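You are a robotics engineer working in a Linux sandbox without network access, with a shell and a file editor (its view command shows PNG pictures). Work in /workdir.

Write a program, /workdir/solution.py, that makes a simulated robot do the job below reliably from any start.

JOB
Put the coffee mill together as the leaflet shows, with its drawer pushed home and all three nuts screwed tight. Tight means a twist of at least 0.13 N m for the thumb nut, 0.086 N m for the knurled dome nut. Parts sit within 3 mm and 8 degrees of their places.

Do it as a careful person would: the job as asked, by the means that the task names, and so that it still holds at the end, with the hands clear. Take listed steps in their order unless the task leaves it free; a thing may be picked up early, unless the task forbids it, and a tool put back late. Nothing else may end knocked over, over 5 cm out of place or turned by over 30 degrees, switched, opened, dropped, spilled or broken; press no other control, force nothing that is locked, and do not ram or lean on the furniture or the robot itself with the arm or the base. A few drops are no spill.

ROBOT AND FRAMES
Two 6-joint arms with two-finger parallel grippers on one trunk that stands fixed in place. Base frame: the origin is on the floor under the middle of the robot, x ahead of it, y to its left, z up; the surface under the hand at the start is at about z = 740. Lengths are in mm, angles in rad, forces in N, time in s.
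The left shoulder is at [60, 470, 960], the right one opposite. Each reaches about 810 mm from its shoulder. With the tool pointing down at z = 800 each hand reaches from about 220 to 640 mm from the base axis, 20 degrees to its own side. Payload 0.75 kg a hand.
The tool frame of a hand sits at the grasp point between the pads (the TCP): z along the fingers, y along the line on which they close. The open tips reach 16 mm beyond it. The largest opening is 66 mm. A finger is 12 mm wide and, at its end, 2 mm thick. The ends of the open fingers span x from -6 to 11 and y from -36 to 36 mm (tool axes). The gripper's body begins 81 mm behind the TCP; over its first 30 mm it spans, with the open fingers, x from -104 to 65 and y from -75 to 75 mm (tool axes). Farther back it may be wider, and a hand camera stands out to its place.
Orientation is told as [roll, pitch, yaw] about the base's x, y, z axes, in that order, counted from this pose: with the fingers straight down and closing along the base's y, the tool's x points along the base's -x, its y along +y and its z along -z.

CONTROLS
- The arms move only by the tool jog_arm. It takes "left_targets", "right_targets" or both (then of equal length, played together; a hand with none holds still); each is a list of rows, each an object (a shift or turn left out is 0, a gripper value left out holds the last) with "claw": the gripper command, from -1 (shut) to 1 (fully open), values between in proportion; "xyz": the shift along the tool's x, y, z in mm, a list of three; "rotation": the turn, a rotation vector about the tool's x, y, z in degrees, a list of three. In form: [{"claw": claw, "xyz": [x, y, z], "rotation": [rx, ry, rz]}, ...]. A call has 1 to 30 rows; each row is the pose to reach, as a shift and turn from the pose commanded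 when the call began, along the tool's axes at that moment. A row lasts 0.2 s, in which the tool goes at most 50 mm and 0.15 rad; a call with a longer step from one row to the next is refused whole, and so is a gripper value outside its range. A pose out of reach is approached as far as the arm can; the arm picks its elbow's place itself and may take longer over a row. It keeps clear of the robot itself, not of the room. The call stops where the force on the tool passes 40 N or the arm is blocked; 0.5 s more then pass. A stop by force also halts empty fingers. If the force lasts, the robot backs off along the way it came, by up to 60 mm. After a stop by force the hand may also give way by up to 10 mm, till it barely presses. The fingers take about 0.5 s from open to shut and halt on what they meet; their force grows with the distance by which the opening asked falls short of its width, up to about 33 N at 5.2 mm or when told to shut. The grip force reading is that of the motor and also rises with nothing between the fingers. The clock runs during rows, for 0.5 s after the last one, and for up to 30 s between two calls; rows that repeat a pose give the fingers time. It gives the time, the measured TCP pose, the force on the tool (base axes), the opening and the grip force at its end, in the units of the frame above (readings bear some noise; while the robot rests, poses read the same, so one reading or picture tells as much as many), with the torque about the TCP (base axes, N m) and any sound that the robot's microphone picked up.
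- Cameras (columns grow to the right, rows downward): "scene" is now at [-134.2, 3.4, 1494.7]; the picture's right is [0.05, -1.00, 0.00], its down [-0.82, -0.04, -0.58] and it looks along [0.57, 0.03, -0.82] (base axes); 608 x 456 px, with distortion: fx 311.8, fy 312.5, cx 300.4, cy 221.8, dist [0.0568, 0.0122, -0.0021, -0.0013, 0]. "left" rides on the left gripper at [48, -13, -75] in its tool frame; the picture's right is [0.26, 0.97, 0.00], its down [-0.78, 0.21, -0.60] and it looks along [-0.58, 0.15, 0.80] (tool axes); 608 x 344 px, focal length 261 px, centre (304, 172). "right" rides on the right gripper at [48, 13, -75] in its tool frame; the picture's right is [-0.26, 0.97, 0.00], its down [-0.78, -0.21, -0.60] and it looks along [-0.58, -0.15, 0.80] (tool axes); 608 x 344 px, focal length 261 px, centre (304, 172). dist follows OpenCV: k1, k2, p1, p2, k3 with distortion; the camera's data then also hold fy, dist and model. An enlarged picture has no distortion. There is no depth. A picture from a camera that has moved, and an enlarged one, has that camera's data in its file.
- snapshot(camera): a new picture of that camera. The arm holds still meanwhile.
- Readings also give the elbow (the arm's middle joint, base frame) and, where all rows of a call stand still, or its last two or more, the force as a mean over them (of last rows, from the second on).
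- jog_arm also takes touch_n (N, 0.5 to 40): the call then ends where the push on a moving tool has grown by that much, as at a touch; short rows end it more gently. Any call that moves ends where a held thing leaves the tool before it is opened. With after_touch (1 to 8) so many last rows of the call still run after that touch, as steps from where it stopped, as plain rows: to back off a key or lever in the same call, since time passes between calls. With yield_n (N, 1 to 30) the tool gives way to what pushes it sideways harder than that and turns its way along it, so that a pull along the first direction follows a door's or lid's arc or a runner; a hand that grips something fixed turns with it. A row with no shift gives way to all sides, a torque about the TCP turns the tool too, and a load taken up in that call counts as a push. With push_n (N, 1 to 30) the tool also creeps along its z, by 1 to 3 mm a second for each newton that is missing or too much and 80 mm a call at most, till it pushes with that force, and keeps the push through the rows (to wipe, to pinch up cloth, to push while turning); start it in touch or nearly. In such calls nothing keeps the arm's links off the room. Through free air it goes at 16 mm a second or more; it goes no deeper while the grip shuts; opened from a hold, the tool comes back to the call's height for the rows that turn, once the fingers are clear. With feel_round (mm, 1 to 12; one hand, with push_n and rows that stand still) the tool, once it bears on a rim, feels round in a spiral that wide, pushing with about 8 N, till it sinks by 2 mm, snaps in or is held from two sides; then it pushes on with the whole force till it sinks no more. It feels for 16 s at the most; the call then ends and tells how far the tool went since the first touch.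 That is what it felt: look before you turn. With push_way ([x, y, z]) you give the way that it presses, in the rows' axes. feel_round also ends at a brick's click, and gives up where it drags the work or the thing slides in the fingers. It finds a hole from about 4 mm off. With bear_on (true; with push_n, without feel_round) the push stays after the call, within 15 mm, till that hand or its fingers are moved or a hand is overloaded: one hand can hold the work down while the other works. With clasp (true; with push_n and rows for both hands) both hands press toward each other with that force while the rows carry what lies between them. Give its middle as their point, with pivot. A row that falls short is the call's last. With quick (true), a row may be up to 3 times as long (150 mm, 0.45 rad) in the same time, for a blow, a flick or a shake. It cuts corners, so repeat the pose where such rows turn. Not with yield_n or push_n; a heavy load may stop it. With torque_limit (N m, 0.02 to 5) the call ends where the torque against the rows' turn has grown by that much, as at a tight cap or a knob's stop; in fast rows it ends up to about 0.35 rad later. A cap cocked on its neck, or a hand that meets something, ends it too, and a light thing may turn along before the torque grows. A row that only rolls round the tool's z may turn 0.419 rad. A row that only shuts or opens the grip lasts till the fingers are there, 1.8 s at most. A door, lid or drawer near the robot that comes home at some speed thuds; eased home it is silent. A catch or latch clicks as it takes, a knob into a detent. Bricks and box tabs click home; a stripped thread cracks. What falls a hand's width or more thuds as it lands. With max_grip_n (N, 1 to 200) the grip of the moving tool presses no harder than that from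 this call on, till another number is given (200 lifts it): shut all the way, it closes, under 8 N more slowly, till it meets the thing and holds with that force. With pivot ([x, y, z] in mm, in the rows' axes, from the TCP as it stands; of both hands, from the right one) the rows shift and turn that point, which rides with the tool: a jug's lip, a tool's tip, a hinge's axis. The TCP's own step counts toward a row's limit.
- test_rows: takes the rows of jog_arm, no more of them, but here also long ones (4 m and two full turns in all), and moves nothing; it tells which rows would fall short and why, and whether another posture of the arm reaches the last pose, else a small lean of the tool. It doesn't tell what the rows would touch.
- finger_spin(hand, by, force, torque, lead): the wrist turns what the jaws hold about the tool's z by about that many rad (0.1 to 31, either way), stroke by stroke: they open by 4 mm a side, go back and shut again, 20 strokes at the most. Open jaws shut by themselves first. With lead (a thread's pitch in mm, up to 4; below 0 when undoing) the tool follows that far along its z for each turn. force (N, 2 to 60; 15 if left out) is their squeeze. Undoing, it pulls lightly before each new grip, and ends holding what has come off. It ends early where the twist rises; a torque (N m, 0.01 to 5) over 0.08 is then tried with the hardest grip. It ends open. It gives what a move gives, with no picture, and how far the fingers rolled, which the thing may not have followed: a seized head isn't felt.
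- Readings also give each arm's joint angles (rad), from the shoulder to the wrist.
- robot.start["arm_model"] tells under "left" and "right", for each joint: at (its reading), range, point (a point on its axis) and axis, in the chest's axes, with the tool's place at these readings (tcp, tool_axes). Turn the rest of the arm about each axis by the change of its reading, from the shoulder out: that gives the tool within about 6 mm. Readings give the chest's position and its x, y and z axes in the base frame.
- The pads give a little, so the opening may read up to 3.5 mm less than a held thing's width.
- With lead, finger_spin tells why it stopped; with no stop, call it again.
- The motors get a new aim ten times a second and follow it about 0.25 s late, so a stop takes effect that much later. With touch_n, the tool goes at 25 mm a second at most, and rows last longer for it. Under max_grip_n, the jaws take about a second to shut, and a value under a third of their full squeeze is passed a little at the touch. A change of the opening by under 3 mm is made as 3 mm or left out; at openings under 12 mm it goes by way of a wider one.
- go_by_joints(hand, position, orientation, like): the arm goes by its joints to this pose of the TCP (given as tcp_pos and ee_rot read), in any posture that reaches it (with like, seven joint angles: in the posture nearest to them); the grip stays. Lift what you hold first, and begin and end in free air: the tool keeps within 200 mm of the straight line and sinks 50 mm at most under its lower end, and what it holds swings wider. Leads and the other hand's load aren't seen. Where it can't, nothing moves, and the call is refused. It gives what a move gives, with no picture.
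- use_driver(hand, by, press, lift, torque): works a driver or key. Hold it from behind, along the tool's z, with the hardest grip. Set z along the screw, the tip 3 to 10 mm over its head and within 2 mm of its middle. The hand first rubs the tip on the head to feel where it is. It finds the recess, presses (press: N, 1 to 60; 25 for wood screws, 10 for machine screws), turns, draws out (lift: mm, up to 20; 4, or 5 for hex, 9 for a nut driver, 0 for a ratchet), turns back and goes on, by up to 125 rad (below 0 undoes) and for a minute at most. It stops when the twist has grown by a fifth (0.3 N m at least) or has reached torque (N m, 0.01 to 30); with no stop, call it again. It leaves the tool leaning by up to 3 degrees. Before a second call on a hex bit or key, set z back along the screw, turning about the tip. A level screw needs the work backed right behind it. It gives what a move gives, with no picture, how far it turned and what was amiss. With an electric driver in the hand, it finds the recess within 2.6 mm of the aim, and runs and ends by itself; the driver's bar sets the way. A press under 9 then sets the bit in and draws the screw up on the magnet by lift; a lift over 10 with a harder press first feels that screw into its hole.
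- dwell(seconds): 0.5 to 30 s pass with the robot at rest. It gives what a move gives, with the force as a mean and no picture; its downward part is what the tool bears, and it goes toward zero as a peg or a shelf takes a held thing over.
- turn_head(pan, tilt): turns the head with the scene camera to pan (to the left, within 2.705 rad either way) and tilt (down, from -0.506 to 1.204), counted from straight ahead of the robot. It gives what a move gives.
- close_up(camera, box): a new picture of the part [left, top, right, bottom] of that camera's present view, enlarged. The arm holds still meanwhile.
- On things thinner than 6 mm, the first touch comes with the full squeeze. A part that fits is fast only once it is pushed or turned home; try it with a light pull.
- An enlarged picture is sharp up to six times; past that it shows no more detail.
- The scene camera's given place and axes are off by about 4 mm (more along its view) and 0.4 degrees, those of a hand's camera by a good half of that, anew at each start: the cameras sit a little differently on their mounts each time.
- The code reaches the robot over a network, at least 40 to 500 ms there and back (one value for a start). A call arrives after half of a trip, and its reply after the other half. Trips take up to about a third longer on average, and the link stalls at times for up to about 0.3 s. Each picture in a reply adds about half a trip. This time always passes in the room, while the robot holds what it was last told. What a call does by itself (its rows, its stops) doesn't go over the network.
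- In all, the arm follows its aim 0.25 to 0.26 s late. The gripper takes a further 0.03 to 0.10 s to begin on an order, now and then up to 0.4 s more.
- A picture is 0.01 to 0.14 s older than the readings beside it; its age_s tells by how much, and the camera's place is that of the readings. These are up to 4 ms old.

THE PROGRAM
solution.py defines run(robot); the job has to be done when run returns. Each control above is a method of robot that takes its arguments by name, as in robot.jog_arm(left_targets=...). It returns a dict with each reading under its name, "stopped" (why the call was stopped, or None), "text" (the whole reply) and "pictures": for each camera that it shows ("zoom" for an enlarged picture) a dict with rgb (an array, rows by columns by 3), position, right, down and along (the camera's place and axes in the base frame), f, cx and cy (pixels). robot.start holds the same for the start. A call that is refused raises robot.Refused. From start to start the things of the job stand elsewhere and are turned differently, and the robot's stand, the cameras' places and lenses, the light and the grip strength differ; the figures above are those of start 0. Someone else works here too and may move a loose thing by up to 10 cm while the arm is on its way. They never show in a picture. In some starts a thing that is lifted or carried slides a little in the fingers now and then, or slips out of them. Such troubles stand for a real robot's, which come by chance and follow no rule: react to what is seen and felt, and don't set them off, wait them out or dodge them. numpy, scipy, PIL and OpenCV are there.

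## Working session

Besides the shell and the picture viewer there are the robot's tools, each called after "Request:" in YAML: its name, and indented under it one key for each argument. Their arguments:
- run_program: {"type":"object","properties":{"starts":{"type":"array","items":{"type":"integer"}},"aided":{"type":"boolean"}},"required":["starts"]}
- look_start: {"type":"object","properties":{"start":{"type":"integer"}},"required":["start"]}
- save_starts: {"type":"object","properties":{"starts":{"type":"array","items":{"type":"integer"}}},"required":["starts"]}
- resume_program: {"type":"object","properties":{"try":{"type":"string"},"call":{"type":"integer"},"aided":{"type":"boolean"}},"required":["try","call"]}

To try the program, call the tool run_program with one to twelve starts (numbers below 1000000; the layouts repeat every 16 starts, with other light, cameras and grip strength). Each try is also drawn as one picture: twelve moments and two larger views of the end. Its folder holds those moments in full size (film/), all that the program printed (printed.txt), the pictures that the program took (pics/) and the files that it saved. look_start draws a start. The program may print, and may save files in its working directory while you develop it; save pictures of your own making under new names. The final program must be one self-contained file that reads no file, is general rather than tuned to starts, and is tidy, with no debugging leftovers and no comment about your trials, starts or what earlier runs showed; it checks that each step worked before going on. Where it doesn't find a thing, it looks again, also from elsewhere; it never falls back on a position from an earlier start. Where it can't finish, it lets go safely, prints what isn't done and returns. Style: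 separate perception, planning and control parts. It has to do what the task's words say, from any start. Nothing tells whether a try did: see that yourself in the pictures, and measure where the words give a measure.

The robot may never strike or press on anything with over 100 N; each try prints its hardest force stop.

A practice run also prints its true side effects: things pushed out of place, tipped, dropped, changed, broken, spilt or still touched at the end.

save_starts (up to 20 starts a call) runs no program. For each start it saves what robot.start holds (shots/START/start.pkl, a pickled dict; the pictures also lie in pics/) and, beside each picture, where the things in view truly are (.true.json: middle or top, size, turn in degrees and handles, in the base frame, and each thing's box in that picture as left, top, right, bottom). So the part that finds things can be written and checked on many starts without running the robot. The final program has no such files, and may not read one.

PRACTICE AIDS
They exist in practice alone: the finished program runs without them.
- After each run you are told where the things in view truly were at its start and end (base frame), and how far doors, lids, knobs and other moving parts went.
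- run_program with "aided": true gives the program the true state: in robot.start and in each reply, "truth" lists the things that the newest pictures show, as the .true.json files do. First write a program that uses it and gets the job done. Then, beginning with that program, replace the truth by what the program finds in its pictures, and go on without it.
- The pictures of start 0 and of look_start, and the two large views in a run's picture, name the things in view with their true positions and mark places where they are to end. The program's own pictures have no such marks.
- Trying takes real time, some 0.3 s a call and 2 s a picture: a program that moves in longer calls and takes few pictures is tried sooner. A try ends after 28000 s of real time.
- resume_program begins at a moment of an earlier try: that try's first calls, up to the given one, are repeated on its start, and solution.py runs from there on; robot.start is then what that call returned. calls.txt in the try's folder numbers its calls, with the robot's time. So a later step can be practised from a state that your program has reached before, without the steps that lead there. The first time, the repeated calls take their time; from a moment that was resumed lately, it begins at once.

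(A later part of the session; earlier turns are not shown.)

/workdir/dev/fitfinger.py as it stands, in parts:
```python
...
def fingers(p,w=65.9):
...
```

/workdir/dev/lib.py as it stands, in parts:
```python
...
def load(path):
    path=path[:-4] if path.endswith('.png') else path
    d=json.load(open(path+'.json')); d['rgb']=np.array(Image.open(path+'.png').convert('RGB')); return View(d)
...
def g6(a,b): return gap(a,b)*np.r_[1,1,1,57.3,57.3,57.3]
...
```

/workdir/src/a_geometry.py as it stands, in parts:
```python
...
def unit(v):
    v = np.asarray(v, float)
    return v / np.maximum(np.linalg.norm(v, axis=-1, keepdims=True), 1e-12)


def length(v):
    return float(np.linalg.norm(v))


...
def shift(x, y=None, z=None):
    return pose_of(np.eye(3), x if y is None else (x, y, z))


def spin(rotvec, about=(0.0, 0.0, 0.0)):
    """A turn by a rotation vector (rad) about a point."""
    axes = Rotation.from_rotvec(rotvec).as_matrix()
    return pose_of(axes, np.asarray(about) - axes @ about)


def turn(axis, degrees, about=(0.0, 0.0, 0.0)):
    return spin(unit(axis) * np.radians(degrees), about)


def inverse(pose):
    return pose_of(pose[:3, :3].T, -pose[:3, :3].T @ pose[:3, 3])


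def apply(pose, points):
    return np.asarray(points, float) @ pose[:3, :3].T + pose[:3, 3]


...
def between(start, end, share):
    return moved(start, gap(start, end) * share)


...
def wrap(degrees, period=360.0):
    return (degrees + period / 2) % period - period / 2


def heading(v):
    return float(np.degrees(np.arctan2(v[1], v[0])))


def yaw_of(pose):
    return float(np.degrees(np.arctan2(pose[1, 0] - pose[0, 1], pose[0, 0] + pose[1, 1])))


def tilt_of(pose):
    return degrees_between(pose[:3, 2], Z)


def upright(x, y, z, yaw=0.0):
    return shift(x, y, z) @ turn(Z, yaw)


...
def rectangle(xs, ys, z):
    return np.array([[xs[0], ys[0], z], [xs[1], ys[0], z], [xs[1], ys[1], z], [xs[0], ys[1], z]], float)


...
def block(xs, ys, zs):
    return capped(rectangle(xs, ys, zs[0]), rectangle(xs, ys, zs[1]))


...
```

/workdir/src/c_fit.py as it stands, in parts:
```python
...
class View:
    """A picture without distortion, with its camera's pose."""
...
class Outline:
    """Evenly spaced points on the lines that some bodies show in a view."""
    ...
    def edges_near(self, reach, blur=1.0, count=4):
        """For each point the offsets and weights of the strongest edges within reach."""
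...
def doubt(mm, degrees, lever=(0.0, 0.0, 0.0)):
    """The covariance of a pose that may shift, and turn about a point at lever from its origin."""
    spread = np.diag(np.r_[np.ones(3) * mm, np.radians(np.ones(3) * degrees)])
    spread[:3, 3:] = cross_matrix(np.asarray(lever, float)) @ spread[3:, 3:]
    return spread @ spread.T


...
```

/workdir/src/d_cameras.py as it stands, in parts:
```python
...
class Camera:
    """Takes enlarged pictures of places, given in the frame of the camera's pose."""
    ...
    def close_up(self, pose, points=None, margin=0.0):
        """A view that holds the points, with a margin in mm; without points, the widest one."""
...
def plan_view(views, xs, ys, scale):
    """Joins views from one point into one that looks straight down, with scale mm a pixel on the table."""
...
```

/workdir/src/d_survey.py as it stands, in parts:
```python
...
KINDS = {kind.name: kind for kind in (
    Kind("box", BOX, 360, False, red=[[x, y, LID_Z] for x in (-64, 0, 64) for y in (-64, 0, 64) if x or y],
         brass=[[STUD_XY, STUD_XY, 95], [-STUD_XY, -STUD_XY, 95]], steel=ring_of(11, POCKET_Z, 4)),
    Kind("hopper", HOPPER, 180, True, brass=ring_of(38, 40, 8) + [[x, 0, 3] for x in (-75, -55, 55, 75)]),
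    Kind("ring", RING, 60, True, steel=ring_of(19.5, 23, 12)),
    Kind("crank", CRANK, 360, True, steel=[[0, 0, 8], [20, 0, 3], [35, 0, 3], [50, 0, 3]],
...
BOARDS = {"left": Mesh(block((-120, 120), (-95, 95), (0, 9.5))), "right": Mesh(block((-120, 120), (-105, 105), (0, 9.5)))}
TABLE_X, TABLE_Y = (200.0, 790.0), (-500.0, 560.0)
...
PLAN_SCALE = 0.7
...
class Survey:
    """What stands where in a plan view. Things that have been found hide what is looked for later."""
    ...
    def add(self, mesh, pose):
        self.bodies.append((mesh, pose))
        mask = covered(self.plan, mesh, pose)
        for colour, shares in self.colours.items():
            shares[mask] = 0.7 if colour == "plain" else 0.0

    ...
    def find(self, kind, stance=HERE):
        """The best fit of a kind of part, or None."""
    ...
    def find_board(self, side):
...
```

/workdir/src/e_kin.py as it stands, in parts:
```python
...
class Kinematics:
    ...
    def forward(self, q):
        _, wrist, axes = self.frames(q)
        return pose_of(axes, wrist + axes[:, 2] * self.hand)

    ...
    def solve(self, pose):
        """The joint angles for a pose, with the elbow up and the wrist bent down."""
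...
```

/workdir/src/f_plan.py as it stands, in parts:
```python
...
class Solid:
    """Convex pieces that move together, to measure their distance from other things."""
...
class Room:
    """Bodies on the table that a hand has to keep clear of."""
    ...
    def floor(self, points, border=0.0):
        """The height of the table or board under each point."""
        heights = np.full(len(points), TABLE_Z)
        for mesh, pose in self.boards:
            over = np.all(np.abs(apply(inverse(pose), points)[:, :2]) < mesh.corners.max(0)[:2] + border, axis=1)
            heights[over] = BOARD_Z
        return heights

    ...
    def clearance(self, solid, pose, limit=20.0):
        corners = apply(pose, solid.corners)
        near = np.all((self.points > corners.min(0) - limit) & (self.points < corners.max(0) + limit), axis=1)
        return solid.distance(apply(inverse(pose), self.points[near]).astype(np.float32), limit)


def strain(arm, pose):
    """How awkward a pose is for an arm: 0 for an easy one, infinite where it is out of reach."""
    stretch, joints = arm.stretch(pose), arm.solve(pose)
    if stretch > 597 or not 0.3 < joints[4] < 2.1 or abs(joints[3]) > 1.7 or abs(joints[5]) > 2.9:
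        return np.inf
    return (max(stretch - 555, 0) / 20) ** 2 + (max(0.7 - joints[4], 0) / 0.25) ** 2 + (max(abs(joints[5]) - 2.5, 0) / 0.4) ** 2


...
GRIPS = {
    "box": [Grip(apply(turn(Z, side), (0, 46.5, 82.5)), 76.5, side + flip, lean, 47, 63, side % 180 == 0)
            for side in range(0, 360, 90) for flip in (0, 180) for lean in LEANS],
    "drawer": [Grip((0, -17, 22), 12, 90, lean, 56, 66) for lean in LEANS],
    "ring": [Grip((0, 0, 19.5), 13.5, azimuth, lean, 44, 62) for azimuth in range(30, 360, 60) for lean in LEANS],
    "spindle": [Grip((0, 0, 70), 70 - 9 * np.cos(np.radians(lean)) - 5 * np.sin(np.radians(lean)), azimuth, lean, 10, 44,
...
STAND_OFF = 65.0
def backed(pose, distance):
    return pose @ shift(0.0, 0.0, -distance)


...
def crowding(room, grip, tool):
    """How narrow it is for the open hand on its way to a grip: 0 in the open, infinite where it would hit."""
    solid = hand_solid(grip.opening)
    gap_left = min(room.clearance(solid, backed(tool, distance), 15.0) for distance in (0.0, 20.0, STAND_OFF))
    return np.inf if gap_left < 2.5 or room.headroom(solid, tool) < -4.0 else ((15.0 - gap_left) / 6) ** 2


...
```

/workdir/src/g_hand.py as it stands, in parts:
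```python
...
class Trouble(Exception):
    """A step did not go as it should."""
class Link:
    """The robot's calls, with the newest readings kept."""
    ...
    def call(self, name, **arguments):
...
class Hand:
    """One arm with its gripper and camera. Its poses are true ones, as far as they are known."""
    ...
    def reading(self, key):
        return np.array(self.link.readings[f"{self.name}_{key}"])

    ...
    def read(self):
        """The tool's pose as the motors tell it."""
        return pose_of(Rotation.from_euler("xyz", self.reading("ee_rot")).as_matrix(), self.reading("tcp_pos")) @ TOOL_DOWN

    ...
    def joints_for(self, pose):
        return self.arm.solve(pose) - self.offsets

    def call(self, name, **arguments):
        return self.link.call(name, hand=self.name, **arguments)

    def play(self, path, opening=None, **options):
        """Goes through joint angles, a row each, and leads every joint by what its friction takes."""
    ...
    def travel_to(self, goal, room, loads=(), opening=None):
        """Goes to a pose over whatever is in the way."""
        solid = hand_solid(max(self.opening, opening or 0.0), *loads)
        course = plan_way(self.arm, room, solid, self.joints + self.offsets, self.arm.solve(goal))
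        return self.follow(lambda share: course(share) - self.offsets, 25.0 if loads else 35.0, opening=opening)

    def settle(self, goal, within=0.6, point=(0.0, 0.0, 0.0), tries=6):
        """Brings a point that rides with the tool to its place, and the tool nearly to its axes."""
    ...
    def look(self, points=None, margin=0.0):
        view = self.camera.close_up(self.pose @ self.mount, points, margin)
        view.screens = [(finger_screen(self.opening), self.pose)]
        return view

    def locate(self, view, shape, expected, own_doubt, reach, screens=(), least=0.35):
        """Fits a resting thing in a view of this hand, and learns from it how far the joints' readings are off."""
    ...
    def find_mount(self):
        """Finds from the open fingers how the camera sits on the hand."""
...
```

```bash
cd /workdir && cat >> src/d_survey.py <<'E'


class Thing:
    def __init__(self, kind, pose):
        self.kind, self.pose = kind, pose

    @property
    def body(self):
        return self.kind.mesh, self.pose

    @property
    def middle(self):
        return apply(self.pose, self.kind.mesh.middle)


SURVEY_ORDER = ("hopper", "ring", "crank", "drawer", "spindle", "thumb nut", "dome nut")


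class Bench:
    """What is known to be where: the box, the parts that are fitted to it, the loose parts and the boards."""

    def __init__(self, link):
        link.call("turn_head", pan=0.0, tilt=0.85)
        picture = link.call("snapshot", camera="scene")["pictures"]["scene"]
        self.camera, self.head = Camera(link, "scene", picture), View(picture).pose
        self.box, self.fitted, self.loose, self.boards, self.cups, self.views = None, [], [], [], [], []

    @property
    def mill(self):
        """The box with what is fitted to it, as a shape."""
        return [(BOX, HERE), *(part.body for part in self.fitted)]

    def bodies(self, without=None):
        mill = [] if without is self.box else [(mesh, self.box.pose @ place) for mesh, place in self.mill]
        return [*mill, *(thing.body for thing in self.loose if thing is not without), *self.cups]

    def room(self, without=None):
        return Room(self.bodies(without), self.boards)

    def photograph(self):
        xs, ys = np.linspace(*TABLE_X, 3), np.linspace(TABLE_Y[0] + 25, TABLE_Y[1] - 25, 4)
        self.views = [self.camera.close_up(self.head, rectangle(xs[i:], ys[k:], TABLE_Z), 12.0)
                      for i in range(2) for k in range(3)]

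    def survey(self):
        """Finds everything in the newest photographs."""
        for view in self.views:
            view.pose = self.head
        survey = Survey(plan_view(self.views, (TABLE_X[0] - 10, TABLE_X[1] + 40), TABLE_Y, PLAN_SCALE))
        fit = survey.find(KINDS["box"])
        self.box = Thing(KINDS["box"], fit.pose)
        survey.add(*self.box.body)
        self.loose = []
        for name in SURVEY_ORDER:
            for _ in range(2 if name == "thumb nut" else 1):
                fit = survey.find(KINDS[name])
                if fit and fit.score > 0.25:
                    self.loose.append(Thing(KINDS[name], fit.pose))
                    survey.add(KINDS[name].mesh, fit.pose)
        self.boards = [(BOARDS[side], survey.find_board(side).pose) for side in BOARDS]
        for thing in self.loose:
            self.set_down(thing)
        self.cups = self.cups or [(CUP, thing.pose) for thing in self.loose if thing.kind.name == "spindle"]

    def set_down(self, thing):
        """Moves a thing along the line of sight until it rests on the table or a board."""
        ray, room = thing.middle - self.head[:3, 3], Room([], self.boards)
        skin = apply(thing.pose, thing.kind.mesh.skin)
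        for drop in np.arange(-12.0, 15.0):
            step = ray * drop / -ray[2]
            if (skin[:, 2] + step[2] - room.floor(skin + step, -3.0)).min() < 0.5:
                break
        thing.pose = shift(step) @ thing.pose

    def aim_head(self, box):
        """Corrects the head camera's axes so that it sees the box where the hands do."""
        eye, lid = self.head[:3, 3], Z * LID_Z
        seen, felt = unit(apply(self.box.pose, lid) - eye), unit(apply(box, lid) - eye)
        self.head = spin(np.cross(seen, felt), eye) @ self.head
E
python3 - <<'E'
p='/workdir/src/f_plan.py'; s=open(p).read()
s+='''

BOX_SOLID = Solid(block((-70, 70), (-70, 70), (0, LID_Z)))
WORK_X, WORK_Y, WORK_YAW = 303.0, -40.0, 180.0


def level(pose):
    """A pose of the box as it stands on the table."""
    middle = apply(pose, Z * LID_Z)
    return upright(middle[0], middle[1], TABLE_Z, yaw_of(pose))


def plan_box_ways(box, room):
    """Lists of poses that draw the box out from between the boards and turn it to where both hands reach it."""
    start, yaw, best = box[:2, 3], yaw_of(box), None
    for aside in (0.0, 15.0, -15.0, 35.0, -35.0):
        goal = np.array([WORK_X, WORK_Y + aside])
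        for slant in (0.0, 0.1, -0.1, 0.25, -0.25):
            out = np.array([WORK_X, start[1] + slant * (start[0] - WORK_X)]) if start[0] > WORK_X + 25 else start
            ways = []
            for angle in (wrap(WORK_YAW - yaw), wrap(WORK_YAW - yaw) - np.copysign(360.0, wrap(WORK_YAW - yaw))):
                draw = np.linspace(0, 1, 1 + int(length(out - start) / 15), endpoint=False)
                swivel = np.linspace(0, 1, 2 + int(max(length(goal - out) / 15, abs(angle) / 8)))
                ways.append([upright(*(start + (out - start) * s), TABLE_Z, yaw) for s in draw]
                            + [upright(*(out + (goal - out) * s), TABLE_Z, yaw + angle * s) for s in swivel])
            cost = abs(aside) / 10 + abs(slant) * 4 + max(20.0 - room.clearance(BOX_SOLID, pose) for pose in ways[0][2:] or ways[0])
            if best is None or cost < best[0]:
                best = cost, ways[:1]
    return best[1]


def plan_box_stroke(arms, way, room):
    """The arm and grip that take the box farthest along a way, and the poses up to there."""
    best = (np.inf,)
    for name, arm in arms.items():
        for grip in GRIPS["box"]:
            worst = strain(arm, way[0] @ grip.pose) + 0.3 * strain(arm, backed(way[0] @ grip.pose, STAND_OFF))
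            roll, count = arm.solve(way[0] @ grip.pose)[5], 0
            for pose in way if worst < np.inf else ():
                tool = pose @ grip.pose
                if strain(arm, tool) > max(worst, 3.5) or abs(arm.solve(tool)[5] - roll) > 1.0:
                    break
                roll, count = arm.solve(tool)[5], count + 1
            cost = grip.cost + worst + 0.5 * (len(way) - count) + 3.0 * (count < len(way))
            if count > 1 and cost < best[0]:
                cost += crowding(room, grip, way[0] @ grip.pose)
                best = min(best, (cost, name, grip, way[:count]), key=lambda choice: choice[0])
    return best[1:]


def plan_viewpoint(arm, target, distance):
    """A pose on the arm's own side from which the hand's camera sees a point between the open fingers."""
    facing = turn(Z, heading(target - arm.shoulder))
    poses = [shift(target) @ facing @ turn(Y, -lean) @ TOOL_DOWN @ shift(distance * 0.5, 0, -distance) for lean in range(0, 50, 5)]
    return min(poses, key=lambda pose: strain(arm, pose) + tilt_of(pose @ TOOL_DOWN) / 20)
'''
open(p,'w').write(s)
E
cat > src/h_job.py <<'E'

# =============================================================================
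# Control: the job.
# =============================================================================

BOX_DOUBT = doubt([8.0, 8.0, 0.3], [0.05, 0.05, 3.0])


class Job:
    def __init__(self, robot):
        self.link = Link(robot)
        self.hands = {name: Hand(self.link, name) for name in ("left", "right")}
        self.bench = None

    def park(self, hand):
        goal = shift(300.0, 470.0 * np.sign(hand.arm.shoulder[1]), 1080.0) @ TOOL_DOWN
        if length(gap(hand.pose, goal)[:3]) > 30:
            room = self.bench.room() if self.bench else Room([])
            hand.travel_to(goal, room, opening=FULL_OPENING)

    def look_round(self):
        for hand in self.hands.values():
            self.park(hand)
        self.bench.photograph()
        self.bench.survey()

    def sight_box(self, hand, reach, spread=BOX_DOUBT, view=None, screens=()):
        """Measures where the box is, and with that how the hand stands."""
        box = self.bench.box
        view = view or hand.look()
        fit = hand.locate(view, self.bench.mill, level(box.pose), spread, reach, screens)
        if fit.score < 0.35:
            raise Trouble("the box is not where it was")
        box.pose = fit.pose
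        return view

    def get_bearings(self):
        """Measures the cameras' and joints' errors, and finds the parts and the front of the box."""
        for hand in self.hands.values():
            hand.find_mount()
            self.park(hand)
        bench = self.bench = Bench(self.link)
        self.look_round()
        surveyed, places, views = bench.box.pose, [], []
        for hand in self.hands.values():
            bench.box.pose = level(surveyed)
            hand.travel_to(plan_viewpoint(hand.arm, apply(bench.box.pose, Z * 50), 190.0), bench.room())
            view = self.sight_box(hand, 45.0, doubt([12.0, 12.0, 0.3], [0.05, 0.05, 0.7]))
            places.append(bench.box.pose)
            views.append((view, bench.box.pose))
            self.park(hand)
        bench.box.pose = surveyed
        bench.aim_head(between(*places, 0.5))
        bench.survey()
        front = yaw_of(places[0]) + (0.0 if sum(front_shows(*seen) for seen in views) > 0 else 180.0)
        bench.box.pose = level(between(*places, 0.5) @ turn(Z, front - yaw_of(places[0])))

    def move_box(self):
        bench = self.bench
        for _ in range(6):
            box = level(bench.box.pose)
            way = plan_box_ways(box, Room(bench.bodies(bench.box) + bench.boards))[0]
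            miss = gap(box, way[-1])
            if length(miss[:2]) < 12 and abs(np.degrees(miss[5])) < 6:
                return
            name, grip, stroke = plan_box_stroke({name: hand.arm for name, hand in self.hands.items()}, way, bench.room(bench.box))
            hand = self.hands[name]
            for other in self.hands.values():
                if other is not hand:
                    self.park(other)
            hand.travel_to(backed(box @ grip.pose, STAND_OFF), bench.room(), opening=grip.opening)
            self.sight_box(hand, 20.0)
            hand.line(backed(bench.box.pose @ grip.pose, 20.0))
            self.sight_box(hand, 6.0)
            hand.settle(backed(bench.box.pose @ grip.pose, 18.0), 1.0)
            hand.line(bench.box.pose @ grip.pose, 6.0)
            hand.settle(bench.box.pose @ grip.pose, 1.5)
            print("box grip", name, grip.lean, len(stroke), len(way), g6(hand.pose, bench.box.pose @ grip.pose), hand.grip(0.0))
            held = inverse(level(bench.box.pose)) @ hand.pose
            path = [hand.joints_for(pose @ held) for pose in stroke[1:]]
            for part in np.array_split(path, 1 + len(path) // 20):
                reply = hand.play(part)
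                print(reply["stopped"], g6(hand.pose, hand.arm.forward(part[-1] + hand.offsets)), hand.reading("wrist_force"), hand.opening)
            bench.box.pose = level(hand.pose @ inverse(held))
            hand.grip(grip.opening)
            hand.line(backed(hand.pose, 45.0))
            self.sight_box(hand, 15.0)
        raise Trouble("the box does not come to its place")


def front_shows(view, box):
    """Above 0 where a view tells that the drawer's opening is at the box's -y, below 0 where at its +y."""
    for side, pose in ((1.0, box), (-1.0, box @ turn(Z, 180))):
        outline = Outline(view, [(BOX_FRONT, pose)], [(BOX, pose)], 3.0)
        facing = unit(view.eye - apply(pose, (0, -60, 40))) @ -pose[:3, 1]
        if len(outline) > 12 and facing > 0.1:
            strength = outline.edges_near(2)[1].max(1).mean()
            print("front", side, len(outline), round(facing, 2), round(strength, 2))
            return side * facing * (strength - 0.25)
    return 0.0
E
cat >> dev/lib.py <<'E'
_fit_near=fit_near; LOG={'n':0,'link':None,'on':True}
def fit_near(views,shape,expected,cov,reach,screens=(),*a,**k):
    f=_fit_near(views,shape,expected,cov,reach,screens,*a,**k)
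    if LOG['on']:
        LOG['n']+=1; nm=[k.name for k in KINDS.values() if k.mesh is shape[0][0]]; nm=nm[0] if nm else 'other'
        print('  [%d] %s %.2f n%d'%(LOG['n'],nm,f.score,f.count),np.round(g6(expected,f.pose),1))
        os.makedirs('fits',exist_ok=True)
        im=draw(views[0],[(m,expected@p) for m,p in shape],screens,col=(255,0,255),spacing=9)
        Image.fromarray(draw(views[0],[(m,f.pose@p) for m,p in shape],screens,img=im,spacing=4)).save('fits/%03d.png'%LOG['n'])
    return f
_call=Link.call
def _counted(self,name,**k):
    self.count=getattr(self,'count',0)+1
    r=_call(self,name,**k)
    if r.get('truth'): self.truth=r['truth']
    if r.get('stopped'): print('  STOP',self.count,name,r['stopped'])
    for line in r['text'].split('\n'):
        if 'sound' in line or 'heard' in line: print('  SOUND',self.count,line)
    return r
Link.call=_counted
def truth(job,*names):
    T=job.link.call('snapshot',camera='scene').get('truth',[])
    for t in T:
        if any(n in t['name'] for n in names): print('  TRUE',t['name'],t['centre'],t['yaw'],t.get('tilt'),{k:v for k,v in t.items() if k not in('name','centre','yaw','tilt','size','box','foot_top_z')})
    return T
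class _P(pickle.Pickler):
    def persistent_id(s,o):
        if isinstance(o,Link): return 'link'
        for n,v in globals().items():
            if o is v and isinstance(v,(Mesh,type)): return 'g:'+n
        if isinstance(o,Kind): return 'k:'+o.name
        if isinstance(o,Mesh):
            for n,v in BOARDS.items():
                if o is v: return 'b:'+n
def save(job,tag):
    if job.bench: views,job.bench.views=job.bench.views,[]
    with open(tag+'.pkl','wb') as f: _P(f).dump((job.link.count,job))
    job.bench.views=views
    print('== SAVED',tag,'call',job.link.count)
def restore(robot,path):
    link=Link(robot)
    class U(pickle.Unpickler):
        def persistent_load(s,p): return link if p=='link' else {'g':globals(),'k':KINDS,'b':BOARDS}[p[0]][p[2:]]
    link.count,job=U(open(path,'rb')).load()
    return job
E
cat > solution.py <<'E'
exec(open('/workdir/dev/lib.py').read())
def run(robot):
    job=Job(robot); job.get_bearings()
    print('box',job.bench.box.pose[:3,3],yaw_of(job.bench.box.pose))
    for t in job.bench.loose: print(t.kind.name,t.middle)
    save(job,'bearings')
    job.move_box()
    print('box',job.bench.box.pose[:3,3],yaw_of(job.bench.box.pose))
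    save(job,'box')
E
```

```text
(no output)
```

Request:
run_program:
  starts: [6,1]
  aided: true

```text
start 6: the program ran to its end; ended at 93 s after 45 calls; force stops 0; side effects: none; picture: runs/010_start6/film.png
truly, at the start (base frame, mm): coffee mill box middle [520.0, 8.0, 791.0], turned -92.0 degrees; mill drawer middle [459.0, 285.0, 769.0], turned -27.0 degrees; ring burr middle [562.0, 181.0, 762.0], turned 32.0 degrees; burr spindle middle [626.0, 194.0, 804.0], turned -86.0 degrees; mill hopper middle [613.0, -192.0, 776.0], turned 100.0 degrees; mill crank middle [472.0, -266.0, 768.0], turned 86.0 degrees; thumb nut middle [521.0, -129.0, 758.0], turned 50.0 degrees; thumb nut middle [476.0, -138.0, 758.0], turned -129.0 degrees; knurled dome nut middle [401.0, -288.0, 750.0], turned 174.0 degrees; hopper board middle [545.0, -205.0, 745.0], turned -90.0 degrees; burr board middle [554.0, 235.0, 752.0], turned -86.0 degrees
truly, at the end (base frame, mm): coffee mill box middle [300.0, -37.0, 791.0], turned -179.0 degrees; mill drawer middle [459.0, 285.0, 769.0], turned -27.0 degrees; ring burr middle [562.0, 181.0, 762.0], turned 32.0 degrees; burr spindle middle [626.0, 194.0, 804.0], turned -86.0 degrees; mill hopper middle [613.0, -192.0, 776.0], turned 100.0 degrees; mill crank middle [472.0, -266.0, 768.0], turned 86.0 degrees; thumb nut middle [521.0, -129.0, 758.0], turned 50.0 degrees; thumb nut middle [476.0, -138.0, 758.0], turned -129.0 degrees; knurled dome nut middle [401.0, -288.0, 750.0], turned 174.0 degrees; hopper board middle [545.0, -205.0, 745.0], turned -90.0 degrees; burr board middle [554.0, 235.0, 752.0], turned -86.0 degrees
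  [1] other 0.77 n477 [ 4.7  0.  -4.  -0.1 -0.  -0.1]
  [2] other 0.76 n486 [-1.7  0.7  1.8  0.2 -0.2 -0.1]
  [3] box 0.70 n396 [-13.4   4.5  -1.5   1.2  -0.3  -2. ]
  [4] box 0.63 n352 [-21.1  14.8   6.    4.7   3.4  -4.4]
front 1.0 52 0.27 0.81
front 1.0 24 0.22 0.75
box [519.92   6.77 740.  ] -91.44590100628228
hopper [ 612.38 -192.1   775.74]
ring [560.38 178.68 761.83]
crank [ 471.48 -265.84  768.6 ]
drawer [457.68 281.62 768.82]
spindle [623.54 191.65 803.67]
thumb nut [ 476.25 -138.96  757.95]
thumb nut [ 520.74 -129.75  757.94]
dome nut [ 401.89 -288.32  750.44]
== SAVED bearings call 18
  [5] box 0.79 n256 [ 1.7  2.1  0.8 -0.1  0.1 -0.1]
  [6] box 0.77 n258 [ 0.8 -0.1  0.1 -0.   0.1  0.2]
box grip left 25 28 28 [ 0.98 -0.04  0.97  0.09 -0.33  0.15] 47.2
None [-11.06  -4.18  -0.32   0.32   0.83  -1.07] [  8.3 -10.3  -4.4] 47.2
None [ 3.06 -1.43 -0.07 -0.35 -0.25 -0.3 ] [-4.4  9.9  2.1] 49.0
  [7] box 0.84 n276 [ 0.3 -2.5  0.1 -0.1 -0.   6.4]
  [8] box 0.79 n284 [-6.3 -2.3 -1.5 -0.1  0.2  0.3]
  [9] box 0.81 n277 [ 0.2  1.5  1.5  0.2 -0.  -0.2]
box grip right 0 3 3 [ 0.48 -0.82 -1.57 -0.24  0.1  -0.06] 47.2
None [ 4.96 -1.65 -0.08  0.19 -0.26 -1.12] [-1.7 -0.1 -5.7] 47.2
  [10] box 0.81 n292 [-0.5 -0.9 -1.9 -0.1  0.1  0. ]
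box [297.8  -39.61 739.85] -178.87532279773072
== SAVED box call 45

start 1: the program ran to its end; ended at 61 s after 35 calls; force stops 0; side effects: none; picture: runs/010_start1/film.png
truly, at the start (base frame, mm): coffee mill box middle [585.0, 14.0, 791.0], turned 80.0 degrees; mill drawer middle [500.0, 296.0, 769.0], turned 143.0 degrees; ring burr middle [492.0, 176.0, 762.0], turned -5.0 degrees; burr spindle middle [667.0, 184.0, 804.0], turned -90.0 degrees; mill hopper middle [655.0, -205.0, 776.0], turned -90.0 degrees; mill crank middle [423.0, -264.0, 758.0], turned 24.0 degrees; thumb nut middle [553.0, -165.0, 758.0], turned -104.0 degrees; thumb nut middle [494.0, -156.0, 758.0], turned 69.0 degrees; knurled dome nut middle [576.0, -355.0, 750.0], turned -166.0 degrees; burr board middle [597.0, 229.0, 752.0], turned -90.0 degrees
truly, at the end (base frame, mm): coffee mill box middle [296.0, -37.0, 791.0], turned 0.0 degrees; mill drawer middle [500.0, 296.0, 769.0], turned 143.0 degrees; ring burr middle [492.0, 176.0, 762.0], turned -5.0 degrees; burr spindle middle [667.0, 184.0, 804.0], turned -90.0 degrees; mill hopper middle [655.0, -205.0, 776.0], turned -90.0 degrees; mill crank middle [423.0, -264.0, 758.0], turned 24.0 degrees; thumb nut middle [553.0, -165.0, 758.0], turned -104.0 degrees; thumb nut middle [494.0, -156.0, 758.0], turned 69.0 degrees; knurled dome nut middle [576.0, -355.0, 750.0], turned -166.0 degrees; hopper board middle [595.0, -205.0, 745.0], turned -90.0 degrees; burr board middle [597.0, 229.0, 752.0], turned -90.0 degrees
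  [1] other 0.76 n483 [ 0.9  2.3 -1.7  0.   0.1  0.1]
  [2] other 0.75 n490 [-3.1 -0.1  4.3 -0.1 -0.1 -0.2]
  [3] box 0.66 n441 [ 4.3 21.1 -5.4  4.  -1.7 -3.5]
  [4] box 0.52 n434 [  6.8  -2.  -11.6  -4.   -1.1   1.3]
front -1.0 95 0.46 0.34
front -1.0 62 0.28 0.61
box [589.28  12.22 740.  ] -100.70035794721964
hopper [ 658.71 -206.93  776.46]
ring [494.37 174.87 762.43]
crank [ 426.07 -266.63  758.78]
drawer [501.93 294.36 770.  ]
spindle [670.01 183.32 803.74]
thumb nut [ 497.82 -158.39  758.01]
thumb nut [ 557.01 -167.16  758.  ]
dome nut [ 580.06 -357.45  750.38]
== SAVED bearings call 18
  [5] box 0.80 n275 [-3.2 -3.  -0.3 -0.1  0.1 -0. ]
  [6] box 0.71 n286 [ 0.1  0.1  0.  -0.  -0.  -0. ]
box grip left 30 31 31 [-1.16 -0.49  1.53  0.25 -0.11 -0.28] 47.1
None [-7.72 -6.08 -0.22  0.14  0.33 -1.56] [  8.3 -10.6  -1.3] 47.1
None [ 3.79 -0.03  0.53 -0.51  0.11  0.71] [-7.6 11.1  0. ] 47.4
  [7] box 0.81 n309 [ 0.4 -0.3 -0.  -0.   0.1  0.6]
box [299.74 -39.57 740.  ] 179.86162921073588
== SAVED box call 35
```

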